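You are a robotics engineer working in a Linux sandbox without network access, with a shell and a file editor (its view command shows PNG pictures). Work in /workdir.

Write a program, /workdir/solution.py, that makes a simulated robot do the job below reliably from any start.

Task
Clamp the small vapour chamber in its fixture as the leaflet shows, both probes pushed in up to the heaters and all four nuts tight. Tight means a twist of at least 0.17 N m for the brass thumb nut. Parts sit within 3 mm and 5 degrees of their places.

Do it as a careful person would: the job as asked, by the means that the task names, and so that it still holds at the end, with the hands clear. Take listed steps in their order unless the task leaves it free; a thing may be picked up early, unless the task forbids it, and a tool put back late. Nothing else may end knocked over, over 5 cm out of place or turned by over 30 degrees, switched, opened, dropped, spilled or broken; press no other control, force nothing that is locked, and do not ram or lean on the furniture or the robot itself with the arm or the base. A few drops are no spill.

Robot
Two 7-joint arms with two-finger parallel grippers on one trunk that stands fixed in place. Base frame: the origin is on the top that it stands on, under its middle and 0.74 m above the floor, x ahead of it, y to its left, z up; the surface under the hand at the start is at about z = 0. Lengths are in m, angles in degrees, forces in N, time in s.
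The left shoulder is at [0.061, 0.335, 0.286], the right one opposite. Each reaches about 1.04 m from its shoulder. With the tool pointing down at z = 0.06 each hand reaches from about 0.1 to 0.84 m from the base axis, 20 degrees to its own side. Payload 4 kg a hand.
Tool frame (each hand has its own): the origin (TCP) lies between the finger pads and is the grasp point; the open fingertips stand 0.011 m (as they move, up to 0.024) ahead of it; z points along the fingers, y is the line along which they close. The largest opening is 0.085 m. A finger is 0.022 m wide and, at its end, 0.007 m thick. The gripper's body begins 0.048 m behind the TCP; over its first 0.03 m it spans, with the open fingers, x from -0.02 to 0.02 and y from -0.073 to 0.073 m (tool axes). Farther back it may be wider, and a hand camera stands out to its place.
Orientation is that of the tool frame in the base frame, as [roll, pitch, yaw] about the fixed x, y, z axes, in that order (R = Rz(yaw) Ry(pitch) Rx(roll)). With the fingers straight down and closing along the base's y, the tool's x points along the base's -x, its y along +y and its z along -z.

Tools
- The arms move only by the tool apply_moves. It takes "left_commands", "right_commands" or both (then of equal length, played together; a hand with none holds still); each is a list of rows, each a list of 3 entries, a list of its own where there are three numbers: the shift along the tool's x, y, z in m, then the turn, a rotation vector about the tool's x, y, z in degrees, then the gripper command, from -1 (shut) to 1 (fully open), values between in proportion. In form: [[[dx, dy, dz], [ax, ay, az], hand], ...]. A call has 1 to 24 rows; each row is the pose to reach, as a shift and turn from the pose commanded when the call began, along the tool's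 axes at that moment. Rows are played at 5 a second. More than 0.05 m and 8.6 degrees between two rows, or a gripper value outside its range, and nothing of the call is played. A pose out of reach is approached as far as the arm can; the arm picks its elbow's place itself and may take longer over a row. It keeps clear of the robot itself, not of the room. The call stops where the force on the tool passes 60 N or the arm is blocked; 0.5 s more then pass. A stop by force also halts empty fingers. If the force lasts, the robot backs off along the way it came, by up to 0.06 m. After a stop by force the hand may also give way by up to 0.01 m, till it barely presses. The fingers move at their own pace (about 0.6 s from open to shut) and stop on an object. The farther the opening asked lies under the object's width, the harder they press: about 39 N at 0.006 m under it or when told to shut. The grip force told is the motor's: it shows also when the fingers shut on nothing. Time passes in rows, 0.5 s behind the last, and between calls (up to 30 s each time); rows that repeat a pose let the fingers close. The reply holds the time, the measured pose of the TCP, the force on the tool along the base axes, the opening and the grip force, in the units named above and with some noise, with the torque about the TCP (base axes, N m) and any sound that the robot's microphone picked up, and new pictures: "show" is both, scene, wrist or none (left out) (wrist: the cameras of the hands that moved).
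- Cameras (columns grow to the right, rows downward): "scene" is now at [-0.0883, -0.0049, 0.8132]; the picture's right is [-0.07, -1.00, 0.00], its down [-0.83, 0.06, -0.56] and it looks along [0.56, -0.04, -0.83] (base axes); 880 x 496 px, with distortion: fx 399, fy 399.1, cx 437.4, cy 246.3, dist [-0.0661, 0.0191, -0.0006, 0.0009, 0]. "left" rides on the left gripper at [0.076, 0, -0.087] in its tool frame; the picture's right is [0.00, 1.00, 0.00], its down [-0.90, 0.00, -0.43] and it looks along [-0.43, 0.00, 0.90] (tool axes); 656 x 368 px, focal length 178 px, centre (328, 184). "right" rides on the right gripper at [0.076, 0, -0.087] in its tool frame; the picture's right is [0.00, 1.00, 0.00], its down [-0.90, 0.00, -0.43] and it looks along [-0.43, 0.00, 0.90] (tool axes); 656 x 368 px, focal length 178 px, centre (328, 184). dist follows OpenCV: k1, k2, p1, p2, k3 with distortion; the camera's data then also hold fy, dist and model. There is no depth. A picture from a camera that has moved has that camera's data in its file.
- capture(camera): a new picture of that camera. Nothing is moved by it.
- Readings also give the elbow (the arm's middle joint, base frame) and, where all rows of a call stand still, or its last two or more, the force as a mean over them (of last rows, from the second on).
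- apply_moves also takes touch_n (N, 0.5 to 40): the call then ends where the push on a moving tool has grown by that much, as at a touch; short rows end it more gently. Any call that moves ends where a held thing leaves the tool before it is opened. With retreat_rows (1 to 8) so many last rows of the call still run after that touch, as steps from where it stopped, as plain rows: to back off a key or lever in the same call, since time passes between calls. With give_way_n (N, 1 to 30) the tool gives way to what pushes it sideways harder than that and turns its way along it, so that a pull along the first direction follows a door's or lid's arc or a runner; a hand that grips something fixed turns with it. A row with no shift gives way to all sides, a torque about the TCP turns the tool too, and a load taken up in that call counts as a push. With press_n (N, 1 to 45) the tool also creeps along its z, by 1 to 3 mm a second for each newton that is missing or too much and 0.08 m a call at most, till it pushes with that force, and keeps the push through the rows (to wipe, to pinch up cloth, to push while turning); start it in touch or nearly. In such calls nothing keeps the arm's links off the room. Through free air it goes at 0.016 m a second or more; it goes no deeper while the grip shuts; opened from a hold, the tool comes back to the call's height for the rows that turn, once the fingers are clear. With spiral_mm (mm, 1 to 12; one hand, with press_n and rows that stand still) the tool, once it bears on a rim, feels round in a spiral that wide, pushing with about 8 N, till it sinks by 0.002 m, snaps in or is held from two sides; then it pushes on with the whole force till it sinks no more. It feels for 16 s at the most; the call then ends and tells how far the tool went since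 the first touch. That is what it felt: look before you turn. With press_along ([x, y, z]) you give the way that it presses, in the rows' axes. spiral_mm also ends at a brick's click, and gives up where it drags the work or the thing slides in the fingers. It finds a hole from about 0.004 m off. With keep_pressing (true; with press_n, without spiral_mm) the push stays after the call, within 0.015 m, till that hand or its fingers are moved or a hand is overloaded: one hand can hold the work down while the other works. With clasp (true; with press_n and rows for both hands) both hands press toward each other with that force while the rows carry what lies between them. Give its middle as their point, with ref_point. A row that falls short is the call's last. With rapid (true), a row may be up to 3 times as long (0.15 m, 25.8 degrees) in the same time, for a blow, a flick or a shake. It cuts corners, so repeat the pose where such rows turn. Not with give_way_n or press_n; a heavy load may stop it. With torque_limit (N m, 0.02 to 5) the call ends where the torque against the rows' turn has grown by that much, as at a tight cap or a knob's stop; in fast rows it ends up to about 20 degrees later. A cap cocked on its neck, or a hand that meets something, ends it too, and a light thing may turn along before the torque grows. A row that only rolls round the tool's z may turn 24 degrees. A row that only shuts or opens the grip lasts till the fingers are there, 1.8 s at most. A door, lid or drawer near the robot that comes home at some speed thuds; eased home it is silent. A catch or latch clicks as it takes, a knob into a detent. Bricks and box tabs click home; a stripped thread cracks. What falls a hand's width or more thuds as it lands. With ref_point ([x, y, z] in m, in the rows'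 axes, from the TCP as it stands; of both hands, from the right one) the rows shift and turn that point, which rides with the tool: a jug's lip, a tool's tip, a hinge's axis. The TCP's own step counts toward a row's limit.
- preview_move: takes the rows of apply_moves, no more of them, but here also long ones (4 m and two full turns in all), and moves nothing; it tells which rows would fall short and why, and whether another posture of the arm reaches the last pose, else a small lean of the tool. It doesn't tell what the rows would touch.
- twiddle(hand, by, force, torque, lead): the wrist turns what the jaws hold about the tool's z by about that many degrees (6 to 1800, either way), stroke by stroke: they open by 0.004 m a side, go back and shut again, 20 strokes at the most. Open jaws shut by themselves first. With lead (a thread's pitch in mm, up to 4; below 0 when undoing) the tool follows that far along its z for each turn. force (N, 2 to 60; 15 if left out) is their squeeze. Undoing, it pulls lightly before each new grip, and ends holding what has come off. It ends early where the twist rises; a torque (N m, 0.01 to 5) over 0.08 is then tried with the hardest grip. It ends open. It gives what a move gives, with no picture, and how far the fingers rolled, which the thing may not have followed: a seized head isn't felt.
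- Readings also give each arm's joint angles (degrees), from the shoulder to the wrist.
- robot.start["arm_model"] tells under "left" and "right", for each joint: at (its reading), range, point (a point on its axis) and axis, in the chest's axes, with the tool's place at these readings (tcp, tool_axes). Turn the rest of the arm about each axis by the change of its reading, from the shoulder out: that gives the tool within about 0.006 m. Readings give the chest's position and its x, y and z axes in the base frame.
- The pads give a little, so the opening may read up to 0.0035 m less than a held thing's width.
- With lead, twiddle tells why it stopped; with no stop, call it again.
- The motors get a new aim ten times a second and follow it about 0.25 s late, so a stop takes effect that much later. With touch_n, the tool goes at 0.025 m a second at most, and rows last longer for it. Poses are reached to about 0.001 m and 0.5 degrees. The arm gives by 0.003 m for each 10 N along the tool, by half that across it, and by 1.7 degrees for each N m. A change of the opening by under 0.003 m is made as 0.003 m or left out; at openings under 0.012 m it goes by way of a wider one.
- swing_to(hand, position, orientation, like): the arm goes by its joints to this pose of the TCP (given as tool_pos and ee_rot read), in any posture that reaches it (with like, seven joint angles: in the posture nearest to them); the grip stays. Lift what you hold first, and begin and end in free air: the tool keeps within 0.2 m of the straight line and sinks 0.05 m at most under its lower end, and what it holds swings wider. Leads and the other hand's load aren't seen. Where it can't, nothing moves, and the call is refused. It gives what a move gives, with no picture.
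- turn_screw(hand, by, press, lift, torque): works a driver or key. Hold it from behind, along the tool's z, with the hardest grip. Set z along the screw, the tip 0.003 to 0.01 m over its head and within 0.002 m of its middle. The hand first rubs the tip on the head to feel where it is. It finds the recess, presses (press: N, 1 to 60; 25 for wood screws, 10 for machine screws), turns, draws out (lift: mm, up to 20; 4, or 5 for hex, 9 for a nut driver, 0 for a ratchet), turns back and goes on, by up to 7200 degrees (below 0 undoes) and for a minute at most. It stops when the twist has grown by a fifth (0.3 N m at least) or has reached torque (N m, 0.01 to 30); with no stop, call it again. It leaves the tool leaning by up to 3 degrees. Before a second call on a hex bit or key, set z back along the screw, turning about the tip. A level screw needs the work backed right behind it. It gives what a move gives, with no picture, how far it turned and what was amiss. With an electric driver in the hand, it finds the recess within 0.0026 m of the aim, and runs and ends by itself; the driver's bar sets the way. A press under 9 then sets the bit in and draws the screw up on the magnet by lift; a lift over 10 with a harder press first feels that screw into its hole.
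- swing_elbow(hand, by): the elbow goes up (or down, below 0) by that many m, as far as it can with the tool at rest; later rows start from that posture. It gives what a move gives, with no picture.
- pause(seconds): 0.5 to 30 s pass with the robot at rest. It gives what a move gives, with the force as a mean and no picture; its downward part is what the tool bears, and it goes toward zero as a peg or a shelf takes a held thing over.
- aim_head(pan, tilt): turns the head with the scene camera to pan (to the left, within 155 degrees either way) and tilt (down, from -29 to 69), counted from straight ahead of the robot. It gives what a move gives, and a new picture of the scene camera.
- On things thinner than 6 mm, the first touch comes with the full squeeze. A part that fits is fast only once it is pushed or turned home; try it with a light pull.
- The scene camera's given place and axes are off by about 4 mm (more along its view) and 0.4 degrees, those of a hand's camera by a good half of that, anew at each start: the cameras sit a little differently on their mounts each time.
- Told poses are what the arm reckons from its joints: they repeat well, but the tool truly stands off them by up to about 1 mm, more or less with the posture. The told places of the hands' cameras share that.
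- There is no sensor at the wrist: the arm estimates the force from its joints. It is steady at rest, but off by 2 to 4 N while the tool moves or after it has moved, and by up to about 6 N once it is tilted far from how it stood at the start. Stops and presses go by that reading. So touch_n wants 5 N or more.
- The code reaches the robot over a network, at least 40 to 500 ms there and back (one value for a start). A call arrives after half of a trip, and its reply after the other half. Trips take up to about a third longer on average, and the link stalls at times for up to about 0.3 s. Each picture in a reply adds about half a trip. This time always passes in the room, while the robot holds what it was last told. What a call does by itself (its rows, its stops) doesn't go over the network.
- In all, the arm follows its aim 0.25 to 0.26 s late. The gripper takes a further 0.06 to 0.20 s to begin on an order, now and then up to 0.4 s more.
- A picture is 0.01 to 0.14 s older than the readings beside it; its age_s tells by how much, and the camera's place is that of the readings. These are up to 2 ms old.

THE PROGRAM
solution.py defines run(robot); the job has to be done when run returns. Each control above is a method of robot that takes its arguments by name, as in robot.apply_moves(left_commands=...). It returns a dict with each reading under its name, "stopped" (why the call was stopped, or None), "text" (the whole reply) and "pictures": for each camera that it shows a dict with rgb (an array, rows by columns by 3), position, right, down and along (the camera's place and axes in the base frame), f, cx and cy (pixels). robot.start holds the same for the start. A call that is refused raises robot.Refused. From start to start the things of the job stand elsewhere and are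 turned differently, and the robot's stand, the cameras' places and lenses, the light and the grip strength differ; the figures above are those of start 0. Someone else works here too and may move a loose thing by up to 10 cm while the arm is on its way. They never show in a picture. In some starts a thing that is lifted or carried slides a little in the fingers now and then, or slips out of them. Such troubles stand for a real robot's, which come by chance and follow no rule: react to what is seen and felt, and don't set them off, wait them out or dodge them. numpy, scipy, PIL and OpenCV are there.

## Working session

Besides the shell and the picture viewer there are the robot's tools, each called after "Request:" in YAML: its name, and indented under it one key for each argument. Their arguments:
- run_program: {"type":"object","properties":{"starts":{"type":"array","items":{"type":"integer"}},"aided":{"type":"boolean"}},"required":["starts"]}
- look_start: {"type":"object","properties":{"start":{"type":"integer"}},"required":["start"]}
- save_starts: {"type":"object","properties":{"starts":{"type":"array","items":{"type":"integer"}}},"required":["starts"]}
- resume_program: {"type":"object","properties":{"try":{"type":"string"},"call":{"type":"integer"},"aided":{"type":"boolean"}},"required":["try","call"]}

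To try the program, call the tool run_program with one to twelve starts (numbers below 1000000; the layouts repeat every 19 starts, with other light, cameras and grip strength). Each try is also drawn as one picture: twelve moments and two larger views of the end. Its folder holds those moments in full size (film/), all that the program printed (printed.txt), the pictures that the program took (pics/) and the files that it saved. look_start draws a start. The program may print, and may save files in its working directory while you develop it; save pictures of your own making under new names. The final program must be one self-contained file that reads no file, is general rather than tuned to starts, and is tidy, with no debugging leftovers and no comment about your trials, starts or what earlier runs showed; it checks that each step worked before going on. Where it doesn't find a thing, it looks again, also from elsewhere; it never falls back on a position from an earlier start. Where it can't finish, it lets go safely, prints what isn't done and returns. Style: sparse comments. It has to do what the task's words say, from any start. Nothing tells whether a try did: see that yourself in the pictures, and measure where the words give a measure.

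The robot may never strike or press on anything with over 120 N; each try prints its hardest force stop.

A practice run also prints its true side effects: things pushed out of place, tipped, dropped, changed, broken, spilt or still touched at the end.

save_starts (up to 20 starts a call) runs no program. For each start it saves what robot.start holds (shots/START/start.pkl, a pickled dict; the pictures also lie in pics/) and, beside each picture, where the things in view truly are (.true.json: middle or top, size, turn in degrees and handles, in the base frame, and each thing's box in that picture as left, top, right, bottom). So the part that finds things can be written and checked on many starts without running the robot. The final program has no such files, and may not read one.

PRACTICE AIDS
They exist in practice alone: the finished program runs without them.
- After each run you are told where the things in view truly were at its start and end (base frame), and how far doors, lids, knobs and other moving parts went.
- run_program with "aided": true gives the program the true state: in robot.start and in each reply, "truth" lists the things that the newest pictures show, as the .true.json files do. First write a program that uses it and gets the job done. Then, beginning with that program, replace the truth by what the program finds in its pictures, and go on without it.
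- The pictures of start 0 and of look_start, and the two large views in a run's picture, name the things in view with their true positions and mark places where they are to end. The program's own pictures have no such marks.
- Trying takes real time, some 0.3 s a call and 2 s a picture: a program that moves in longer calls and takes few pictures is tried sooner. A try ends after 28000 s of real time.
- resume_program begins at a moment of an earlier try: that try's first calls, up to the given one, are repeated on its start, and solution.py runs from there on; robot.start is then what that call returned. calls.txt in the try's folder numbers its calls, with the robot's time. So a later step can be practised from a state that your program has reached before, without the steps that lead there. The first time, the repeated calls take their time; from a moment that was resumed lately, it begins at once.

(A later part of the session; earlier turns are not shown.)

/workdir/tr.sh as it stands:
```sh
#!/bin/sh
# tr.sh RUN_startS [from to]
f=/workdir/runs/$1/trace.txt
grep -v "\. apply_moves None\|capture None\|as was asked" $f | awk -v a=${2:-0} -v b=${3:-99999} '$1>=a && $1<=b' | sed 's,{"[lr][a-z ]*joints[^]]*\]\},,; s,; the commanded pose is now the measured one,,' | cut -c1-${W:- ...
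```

```bash
cd /workdir && W=200 ./tr.sh 016_start6 280 | grep -v "check_hold" | head -70
```

```text
 282  383.2 plan <L c3.6 nut[456.3  72.1   8.5] y0 t0 s0.85 p1.0 w25 t0,0 nut 1> 
 287  387.5 agrees True nut[456.5  72.9   8.5] y0 t0 s0.84 p1.0 
 291  393.4 take w24.5 held [-0.5  0.   0.   0.   0.   0. ] j[ 42.  43.  14. 101. -16.  37. -19.] 
 296  401.5 feel [ 1.1  0.4 -3.  -0.  -0.   0.2] F[0.7 0.6 1.8] 
 296  401.5 insert nut 1 [-1.1  0.4  6.5  0.  -0.  -0.2] 
 297  465.3   . twiddle None {'fingers rolled': 980.0, 'strokes': 6} [0.3421, 0.0724, 0.1114] [-0.8, 0.7, 1.1] [0.21, 0.01, 0.11] 0.0372
 298  536.6   . twiddle None {'fingers rolled': 900.0, 'strokes': 6} [0.3421, 0.0736, 0.1092] [0.0, -1.3, 1.4] [0.46, -0.06, 0.07] 0.0372
 299  574.6   . twiddle the twist at the wrist rose to the torque asked for {'fingers rolled': 270.0, 'strokes': 4} [0.3424, 0.0727, 0.1082] [-1.4, -0.2, 0.7] [0.17, -0.34, -0.13] 0.0372
 299  574.6 screw <L c3.6 nut[456.5  72.9   8.5] y0 t0 s0.84 p1.0 w25 t0,0 nut 1> -> None 
 303  578.3 plan <L c5.1 nut[ 206.6 -127.6    8.5] y0 t0 s0.81 p1.1 w25 t0,0 nut 2> 
 308  583.0 agrees True nut[ 207.7 -126.8    8.5] y0 t0 s0.83 p1.0 
 310  587.8 feel [ 1.4 -0.5  0.1 -0.1 -0.1 -0.2] F[-0.6  0.2  3.1] 
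 313  589.9 take w24.8 held [-0.1  0.  -0.2  0.   0.   0. ] j[ 66.  44.  -9.  99.  10.  37. -50.] 
 322  601.7 feel [ 0.5  0.1 -2.8  0.   0.3 -0. ] F[-0.1  1.2  6.3] 
 322  601.7 insert nut 2 [-0.6  0.1  6.3 -0.   0.3  0. ] 
 323  665.4   . twiddle None {'fingers rolled': 970.0, 'strokes': 6} [0.3983, -0.0515, 0.1125] [-0.7, 1.4, 2.0] [-0.11, -0.25, 0.05] 0.0372
 324  738.6   . twiddle None {'fingers rolled': 900.0, 'strokes': 6} [0.3986, -0.0508, 0.1102] [-2.5, -1.3, 1.0] [0.31, -0.46, 0.09] 0.0372
 325  776.6   . twiddle the twist at the wrist rose to the torque asked for {'fingers rolled': 270.0, 'strokes': 4} [0.3982, -0.051, 0.1094] [-0.2, -0.1, 0.4] [0.26, -0.11, 0.03] 0.0364
 325  776.6 screw <L c5.1 nut[ 207.7 -126.8    8.5] y0 t0 s0.83 p1.0 w25 t0,0 nut 2> -> None 
 329  780.3 plan <R c5.0 nut[ 493.4 -317.1    8.5] y0 t0 s0.82 p1.1 w25 t0,0 nut 3> 
 337  790.0 agrees True nut[ 496.7 -317.8    8.5] y0 t0 s0.84 p0.9 
 339  795.3 feel [ 0.6  0.   1.8 -0.   0.  -0.1] F[ 1.1 -0.1  0.5] 
 342  797.4 take w24.8 held [ 0.4  0.  -0.5  0.   0.   0. ] j[ 26.  45.  37. 109. -41.  40.  -9.] 
 349  808.2 feel [-0.   0.3 -2.6  0.   0.1 -0.4] F[-0.1 -0.5  0.6] 
 349  808.2 insert nut 3 [-0.   0.3  6.1 -0.   0.1  0.4] 
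 350  869.2   . twiddle None {'fingers rolled': 870.0, 'strokes': 6} [0.3976, 0.0724, 0.113] [-0.9, -0.4, -1.5] [-0.02, -0.06, 0.01] 0.0372
 351  940.8   . twiddle None {'fingers rolled': 900.0, 'strokes': 6} [0.3974, 0.0725, 0.111] [0.1, 1.3, -0.6] [-0.31, -0.07, -0.02] 0.0372
 352  989.6   . twiddle the twist at the wrist rose to the torque asked for {'fingers rolled': 373.0, 'strokes': 5} [0.3977, 0.0723, 0.1104] [-1.6, -2.4, -1.0] [0.2, -0.16, 0.06] 0.0372
 352  989.6 screw <R c5.0 nut[ 496.7 -317.8    8.5] y0 t0 s0.84 p0.9 w25 t0,0 nut 3> -> None 
 356  993.4 plan <R c3.6 nut[ 360.4 -364.8    8.5] y0 t0 s0.80 p0.9 w25 t0,0 nut 4> 
 361  997.0 agrees True nut[ 361.7 -364.9    8.5] y0 t0 s0.80 p0.9 
 365 1002.8 take w24.8 held [-0.   0.   0.1  0.   0.   0. ] j[-10.  32.  -4. 133.  10.  15.  42.] 
 371 1012.2 feel [ 0.2  0.1 -2.8  0.1 -0.  -0.1] F[-1.6 -1.4  3.3] 
 371 1012.2 insert nut 4 [-0.2  0.   6.3 -0.1 -0.   0.1] 
 372 1076.6   . twiddle None {'fingers rolled': 980.0, 'strokes': 6} [0.3416, -0.0518, 0.1129] [0.2, -1.5, -0.2] [0.18, -0.02, -0.01] 0.0376
 373 1148.3   . twiddle None {'fingers rolled': 900.0, 'strokes': 6} [0.3418, -0.051, 0.1103] [0.1, -1.5, -0.1] [0.14, 0.06, -0.06] 0.0372
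 374 1186.2   . twiddle the twist at the wrist rose to the torque asked for {'fingers rolled': 270.0, 'strokes': 4} [0.3416, -0.0516, 0.1093] [-0.3, -0.9, 0.0] [0.1, -0.01, 0.05] 0.0372
 374 1186.2 screw <R c3.6 nut[ 361.7 -364.9    8.5] y0 t0 s0.80 p0.9 w25 t0,0 nut 4> -> None 
 378 1189.9 plan <R c2.9 nut[341.7  72.9  87.6] y-0 t0 s0.50 p1.0S w25 t0,0 nut 1 ENTERED> 
 383 1195.4 agrees True nut[341.4  72.9  87.5] y-0 t0 s0.33 p1.0S 
 387 1200.8 take w24.8 held [ 0.1  0.  -0.6  0.   0.   0. ] j[ 47.  38. -12.  93.  10.  50.  27.] 
 387 1200.8 insert nut 1 [-0.1  0.  -0.   0.   0.1 -0. ] 
 388 1213.0   . twiddle the twist at the wrist rose to the torque asked for {'fingers rolled': 17.0, 'strokes': 2} [0.3417, 0.0728, 0.1089] [-0.8, -0.5, 1.0] [0.08, -0.12, 0.0] 0.0372
 388 1213.0 screw <R c2.9 nut[341.4  72.9  87.5] y-0 t0 s0.33 p1.0S w25 t0,0 nut 1 ENTERED> -> None 
 392 1216.8 plan <R c2.2 nut[397.5 -51.2  87.6] y-0 t0 s0.50 p1.0S w25 t0,0 nut 2 ENTERED> 
 396 1219.2 agrees True nut[397.8 -51.1  87.4] y-0 t0 s0.69 p0.9S 
 400 1224.5 take w24.5 held [-0.6  0.   0.2  0.   0.   0. ] j[ 31.  32. -12. 104.   9.  44.  41.] 
 400 1224.5 insert nut 2 [-0.2  0.3 -0.   0.2 -0.  -0.4] 
 401 1235.8   . twiddle the twist at the wrist rose to the torque asked for {'fingers rolled': 1.0, 'strokes': 2} [0.3977, -0.0515, 0.1082] [-1.4, -3.1, 0.4] [0.33, -0.25, 0.02] 0.0372
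 401 1235.8 screw <R c2.2 nut[397.8 -51.1  87.4] y-0 t0 s0.69 p0.9S w25 t0,0 nut 2 ENTERED> -> None 
 405 1239.5 plan <R c2.9 nut[397.7  72.8  87.6] y-0 t0 s0.50 p1.0S w25 t0,0 nut 3 ENTERED> 
 409 1242.0 agrees True nut[397.8  72.7  87.5] y0 t0 s0.44 p0.9S 
 414 1248.2 take w24.8 held [-0.2  0.  -0.8  0.   0.   0. ] j[ 42.  41. -13.  86.  10.  54.  32.] 
 414 1248.2 insert nut 3 [-0.1  0.1 -0.1  0.  -0.  -0.2] 
 415 1259.8   . twiddle the twist at the wrist rose to the torque asked for {'fingers rolled': 1.0, 'strokes': 2} [0.3975, 0.0719, 0.1091] [0.1, 0.1, 0.7] [-0.11, 0.06, 0.02] 0.0372
 415 1259.8 screw <R c2.9 nut[397.8  72.7  87.5] y0 t0 s0.44 p0.9S w25 t0,0 nut 3 ENTERED> -> None 
 419 1263.8 plan <R c2.2 nut[341.5 -51.1  87.6] y-0 t0 s0.50 p1.0S w25 t0,0 nut 4 ENTERED> 
 423 1266.0 agrees True nut[341.2 -51.   87.4] y-0 t0 s0.71 p1.0S 
 427 1271.2 take w24.5 held [-0.   0.  -0.2  0.   0.   0. ] j[ 35.  28. -14. 112.  11.  41.  35.] 
 427 1271.2 insert nut 4 [-0.3  0.1  0.   0.2 -0.2  0.1] 
 428 1282.8   . twiddle the twist at the wrist rose to the torque asked for {'fingers rolled': 2.0, 'strokes': 2} [0.3419, -0.0506, 0.1087] [0.8, -1.1, 0.0] [0.08, 0.13, 0.02] 0.0372
 428 1282.8 screw <R c2.2 nut[341.2 -51.   87.4] y-0 t0 s0.71 p1.0S w25 t0,0 nut 4 ENTERED> -> None 
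 441 1292.8 audit  -> None 
 441 1292.8 PRINT The stack is built and clamped.
 443 1297.4 END cpu 41
```

```bash
cd /workdir && W=210 ./tr.sh 016_start18 60 220 | grep -v "release\|locate\|TROUBLE" | head -50; echo; W=200 ./tr.sh 016_start0 30 | grep -v "check_hold\|release\|TROUBLE" | head -64 | cut -c1-170
```

```text
  61  115.4 agrees True heater[463.5  46.2  11.5] y80 t0 s0.92 p1.0 
  65  123.7 check_hold w19.9 [-0.1  0.   1.   0.   0.   0. ] 
  65  123.7 take w19.9 held [-0.1  0.   1.   0.   0.   0. ] j[ 20.  58. -44.  82.  43.  58.   6.] 
  67  127.2   . apply_moves stopped in row 4 (right hand): the held thing left the tool {} [0.4536, -0.0029, 0.0857] [-1.7, -1.6, 0.6] [0.14, -0.31, -0.06] 0.0
  67  127.2 PRINT Trying again: the part has slipped out of the fingers.
  79  140.8 study heater[366.3 -59.5  24.4] y-44 t88 s0.07 p1.0S TRUTH [(array([469., 188.,  12.]), 62.0, 0), (array([459., 108.,  10.]), 81.0, 90)]
  88  150.9 study heater[ 362.9 -118.7   39.2] y60 t89 s0.16 p1.0S TRUTH [(array([459., 108.,  10.]), 81.0, 90)]
  97  164.0 audit  -> None 
  97  164.0 plan <R c5.6 heater[459.9 103.5  11.5] y84 t0 s0.83 p1.0 w20 t0,0 heater 1> 
 102  168.2 agrees True heater[459.3 108.   11.5] y84 t0 s0.82 p1.0 
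 106  176.7 check_hold w19.9 [-0.4  0.  -0.1  0.   0.   0. ] 
 106  176.7 take w19.9 held [-0.4  0.  -0.1  0.   0.   0. ] j[ 28.  61. -42.  72.  42.  62.  10.] 
 109  183.2 check_hold w19.9 [-0.6  0.  -0.1  0.   0.   0. ] 
 112  187.6 feel [  0.4   0.5 -14.5   0.2  -0.1   0. ] F[ 0.4 -1.8  1.9] 
 114  189.2 check_hold w19.9 [-0.7  0.  -0.1  0.   0.   0. ] 
 118  195.0 feel [ -0.    0.1 -14.6  -0.3   0.1   0.1] F[-0.6  0.8 -0.8] 
 120  196.6 check_hold w19.9 [-0.6  0.  -0.1  0.   0.   0. ] 
 126  204.7 feel [ -0.3   0.2 -14.    0.1  -0.   -0.3] F[0.9 0.1 0.5] 
 128  206.3 check_hold w19.9 [-0.6  0.  -0.1  0.   0.   0. ] 
 134  214.6 feel [ -0.   -0.2 -14.1  -0.1   0.1   0.2] F[0.4 0.2 1. ] 
 136  216.3 check_hold w19.9 [-0.4  0.  -0.1  0.   0.   0. ] 
 141  223.2 feel [  0.2   0.2 -13.9  -0.   -0.3  -0.3] F[-0.5 -0.2 -1.2] 
 142  224.8 PRINT Trying again: the heater 1 does not go in.
 146  234.2 feel [ 0.2 -0.4 -4.6  0.2  0.2  0.1] F[ 0.4 -0.3  0.2] 
 149  239.4 set_down <R c5.6 heater[459.3 108.   11.5] y84 t0 s0.82 p1.0 w20 t0,0 via[226.8 -90.1  12.3]y-90t0> -> None 
 149  239.4 put_aside <R c5.6 heater[459.3 108.   11.5] y84 t0 s0.82 p1.0 w20 t0,0 via[226.8 -90.1  12.3]y-90t0> -> None 
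 158  249.6 audit  -> None 
 158  249.6 plan <R c6.9 heater[226.8 -90.1  12.3] y-90 t0 s0.60 p1.0 w20 t0,0 heater 1> 
 163  253.7 agrees True heater[227.4 -91.4  11.5] y0 t0 s0.84 p1.0 
 166  262.0 PRINT Trying again: the fingers closed to 23 mm on the heater.
 183  290.9 study heater[226.6 -93.   11.5] y-0 t5 s0.73 p1.0S TRUTH [(array([226., -91.,  10.]), 90.0, 90)]
 183  290.9 plan <L c5.3 heater[226.3 -92.4  11.2] y1 t4 s0.65 p1.0S w20 t4,0 via[226.8 -90.7  12. ]y0t0> 
 189  302.9 agrees True heater[224.8 -93.3  11. ] y0 t4 s0.65 p1.0S 
 193  310.9 check_hold w23.1 [-0.8  0.  -0.3  0.   0.   0. ] 
 193  310.9 take w23.1 held [-0.8  0.  -0.3  0.   0.   0. ] j[ 31.  59. -59. 103.  59.  54.  64.] 
 197  318.7 feel [-0.2 -0.3 -5.4  0.2  0.2  0.1] F[-0.6  1.2  1.2] 
 200  323.8 set_down <L c5.3 heater[224.8 -93.3  11. ] y0 t4 s0.65 p1.0S w20 t4,0 via[226.8 -90.7  12. ]y0t0> -> None 
 200  323.8 plan <L c6.2 heater[226.8 -90.7  12. ] y0 t0 s0.60 p1.0 w20 t0,0 heater 1> 
 203  326.0 agrees False heater[228.7 -91.   10. ] y-1 t90 s0.82 p1.0 
 203  326.0 plan <L c19.0 heater[228.7 -91.   10. ] y-1 t90 s0.82 p1.0 w20 t30,60 via[256.2  89.4  12. ]y45t0> 
 206  332.7 agrees False heater[228.7 -96.8  11.5] y-1 t0 s0.82 p0.9 
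 206  332.7 plan <L c6.3 heater[228.7 -96.8  11.5] y-1 t0 s0.82 p0.9 w20 t0,0 heater 1> 
 210  340.7 agrees False heater[228.7 -91.2  10. ] y-1 t90 s0.81 p1.0 
 210  340.7 plan <L c19.0 heater[228.7 -91.2  10. ] y-1 t90 s0.81 p1.0 w20 t30,60 via[256.2  89.4  12. ]y45t0> 
 213  347.6 agrees False heater[228.7 -97.6  11.5] y-3 t0 s0.82 p0.9 
 213  347.6 plan <L c6.3 heater[228.7 -97.6  11.5] y-3 t0 s0.82 p0.9 w20 t0,0 heater 1> 
 219  356.6 agrees True heater[226.9 -92.6  11.5] y0 t0 s0.82 p1.0 

  34   60.2 gauge R [510.2 -69.6   0.6]y-90t0 leaflet [ 421.3 -175.9    0. ]y-90t0 mount [ 1.3  1.1 -2.9] cradle:1.0 heater:0.9,0.9 probe:0.9,0.8 chamber:0.9 sink:0.8 sle
  34   60.2 plan <L c5.2 cradle[624.3 157.6   9. ] y19 t0 s0.98 p1.1 w50 t0,0 cradle> 
  42   75.1 agrees True cradle[623.7 157.1   9. ] y19 t0 s0.97 p0.9 
  46   82.8 take w50.1 held [ 0.3  0.  -0.3  0.   0.   0. ] j[ 14.  55.  -6.  73.   6.  52. -40.] 
  52   94.4 feel [ 0.6  0.6 -3.3  0.1 -0.1 -0.1] F[ 0.6 -0.1  5. ] 
  52   94.4 insert cradle [-0.6  0.6  0.3 -0.1 -0.1  0.1] 
  56   99.2 plan <R c5.3 heater[ 692.3 -185.6   11.5] y82 t0 s0.92 p1.3 w20 t0,0 heater 1> 
  65  113.0 agrees True heater[ 693.1 -185.2   11.5] y-6 t0 s0.91 p1.0 
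  69  120.6 take w19.9 held [ 0.2  0.  -0.1  0.   0.   0. ] j[  2.  64. -29.  55.  28.  66. -34.] 
  77  132.6 feel [ 0.7  0.3 -2.9  0.3  0.   0. ] F[ 0.9 -2.1  4.5] 
  77  132.6 insert heater 1 [-0.7  0.2 -0.1 -0.3  0.  -0. ] 
  81  137.3 plan <L c18.3 heater[929.6 -34.   11.5] y76 t0 s0.88 p3.1 w20 t45,45 via[720.1 103.5  12.1]y-180t0> 
  87  150.9 agrees False heater[924.1 -46.9  11.5] y71 t0 s0.91 p0.9 
  87  150.9 plan <L c17.2 heater[924.1 -46.9  11.5] y71 t0 s0.91 p0.9 w20 t45,45 via[719.2 103.1  12. ]y-180t0> 
  92  153.7 agrees True heater[924.2 -47.1  11.5] y72 t0 s0.91 p1.0 
  96  160.3 take w19.9 held [ 0.2  0.  -0.3  0.   0.   0. ] j[ 25.  81.  -2.  28.  14.  26. -16.] 
 100  169.8 feel [ 5.3 -0.4 -2.8 -0.   0.3 -0.1] F[-1.6 -0.1  1.4] 
 103  174.0 set_down <L c17.2 heater[924.2 -47.1  11.5] y72 t0 s0.91 p1.0 w20 t45,45 via[719.2 103.1  12. ]y-180t0> -> None 
 103  174.0 plan <L c6.5 heater[719.2 103.1  12. ] y-180 t0 s0.60 p1.0 w20 t0,0 heater 2> 
 108  178.9 agrees True heater[721.6 103.6  12. ] y-180 t0 s0.91 p1.0 
 112  186.2 take w19.9 held [-0.4  0.   0.2  0.   0.   0. ] j[ 26.  71.  30.  36. -28.  77. -98.] 
 118  197.1 feel [ 0.   0.3 -2.7  0.1 -0.1 -0.2] F[ 0.5 -0.1  2.8] 
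 118  197.1 insert heater 2 [ 0.   0.3 -0.3 -0.1 -0.1  0.2] 
 122  201.6 plan <L c5.4 probe[366.8  20.9   8. ] y-222 t0 s0.83 p1.2 w16 t0,0 probe 1> 
 127  205.2 agrees True probe[366.6  21.9   8. ] y-221 t0 s0.76 p1.0 
 131  212.7 take w16.0 held [ 0.3  0.  -0.1  0.   0.   0. ] j[ 44.  40.  -1. 109.   1.  31.  -5.] 
 140  227.6 feel [ 2.7  0.   0.4 -0.1  0.3  0.1] F[-0.1  4.5  2.8] 
 140  227.6 insert probe 1 [ 0.2  0.1 -0.4  0.1  0.3 -0.1] 
 144  232.3 plan <L c5.8 probe[168.9 -42.8   8. ] y26 t0 s0.82 p1.6 w16 t0,0 probe 2> 
 149  236.5 agrees True probe[170.1 -41.8   8. ] y25 t0 s0.85 p1.0 
 153  243.6 take w16.0 held [ 0.  -0.   0.1  0.   0.   0. ] j[ 85.  38.  16. 118. -22.  27. -78.] 
 159  254.9 feel [-1.8 -0.5 -0.1  0.1 -0.  -0.3] F[-0.4  4.4  2.3] 
 159  254.9 insert probe 2 [1.2 0.6 0.1 0.1 0.  0.3] 
 163  259.0 plan <L c5.4 chamber[689.3  11.2   2.2] y-152 t0 s0.90 p1.1 w50 t0,0 chamber> 
 169  265.2 agrees True chamber[689.1  12.1   2.2] y-152 t0 s0.83 p1.0 
 173  272.2 take w50.1 held [-0.2  0.   0.3  0.   0.   0. ] j[ 29.  72.  11.  33. -11.  75. -51.] 
 179  282.1 feel [ 0.4  0.2 -3.3 -0.1  0.  -0.1] F[-0.7 -0.5  7.3] 
 179  282.1 insert chamber [-0.4  0.3  0.3  0.1  0.   0.1] 
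 183  286.7 plan <R c8.0 sink[ 789.6 -276.8    4. ] y-252 t0 s0.83 p1.4 w76 t12,12 heat sink> 
 191  298.4 agrees True sink[ 787.4 -274.5    4. ] y-253 t0 s0.55 p1.0 
 195  306.7 PRINT Trying again: the fingers closed to 80 mm on the sink.
 208  325.3 study sink[ 787.6 -275.1    4.6] y-73 t7 s0.81 p1.0S TRUTH [(array([ 788., -275.,   16.]), -73.0, 0)]
 208  325.3 locate sink [ 787.2 -275.1    4.7] -> None 
 208  325.3 plan NONE sink[ 788.3 -274.9    4.5] y-73 t4 s0.74 p1.1S 
 218  344.9 study sink[ 787.5 -275.3    2.7] y-73 t1 s0.81 p1.0S TRUTH [(array([ 788., -275.,   16.]), -73.0, 0)]
 218  344.9 locate sink [ 788.3 -274.9    4.5] -> None 
 218  344.9 plan NONE sink[ 789.2 -275.1    2.7] y-72 t1 s0.77 p1.1S 
 228  364.2 study sink[ 787.5 -275.5    2.7] y-73 t1 s0.83 p1.0S TRUTH [(array([ 788., -275.,   16.]), -73.0, 0)]
 228  364.2 locate sink [ 789.2 -275.1    2.7] -> None 
 228  364.2 plan NONE sink[ 789.4 -274.9    2.7] y-72 t1 s0.92 p1.1S 
 238  383.5 study sink[ 787.3 -275.5    2.6] y-73 t1 s0.80 p1.0S TRUTH [(array([ 788., -275.,   16.]), -73.0, 0)]
 238  383.5 locate sink [ 789.4 -274.9    2.7] -> None 
 241  390.4 glance [ 789.6 -275.     2.6] 200 -> None 
 241  390.4 plan NONE sink[ 787.5 -275.     2.6] y-73 t1 s0.95 p1.1S 
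 251  404.5 study sink[ 787.4 -275.4    2.4] y-73 t1 s0.82 p1.0S TRUTH [(array([ 788., -275.,   16.]), -73.0, 0)]
 251  404.5 locate sink [ 787.5 -275.     2.6] -> None 
 254  411.4 glance [ 789.  -274.8    2.4] 200 -> None 
 257  413.7 glance [ 787.5 -275.     2.6] 280 -> None 
 260  416.1 glance [ 787.6 -275.     2.4] 200 -> None 
 263  422.5   . aim_head {'pan': 0, 'tilt': 60}
 266  427.6 glance [ 787.7 -275.     2.4] 200 -> None 
 270  435.5   . aim_head {'pan': -35, 'tilt': 62}
 274  441.7 glance [ 787.5 -274.9    2.4] 200 -> None 
 277  448.8   . aim_head {'pan': 35, 'tilt': 62}
```

```bash
cd /workdir && ls && wc -l src/*.py && cat mk.sh build.sh tr.sh
```

```text
build.sh
core.py
dv.py
ex1.py
ex2.py
ex3.py
lib0.py
mk.sh
pics
runs
shots
solution.py
src
start0
tmp
tr.sh
vw.py
  258 src/a_geometry.py
  420 src/b_vision.py
   74 src/b_wstudy.py
  209 src/c_motion.py
  170 src/d_plan.py
  124 src/e_bench.py
  503 src/f_job.py
 1758 total
#!/bin/sh
# dev build: core + harness
cd /workdir; sh build.sh; cat core.py tmp/harness.py $1 > solution.py; python3 -c "import solution"
#!/bin/sh
cd /workdir; cat src/[a-z]_*.py > core.py
#!/bin/sh
# tr.sh RUN_startS [from to]
f=/workdir/runs/$1/trace.txt
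grep -v "\. apply_moves None\|capture None\|as was asked" $f | awk -v a=${2:-0} -v b=${3:-99999} '$1>=a && $1<=b' | sed 's,{"[lr][a-z ]*joints[^]]*\]\},,; s,; the commanded pose is now the measured one,,' | cut -c1-${W:-190}
```

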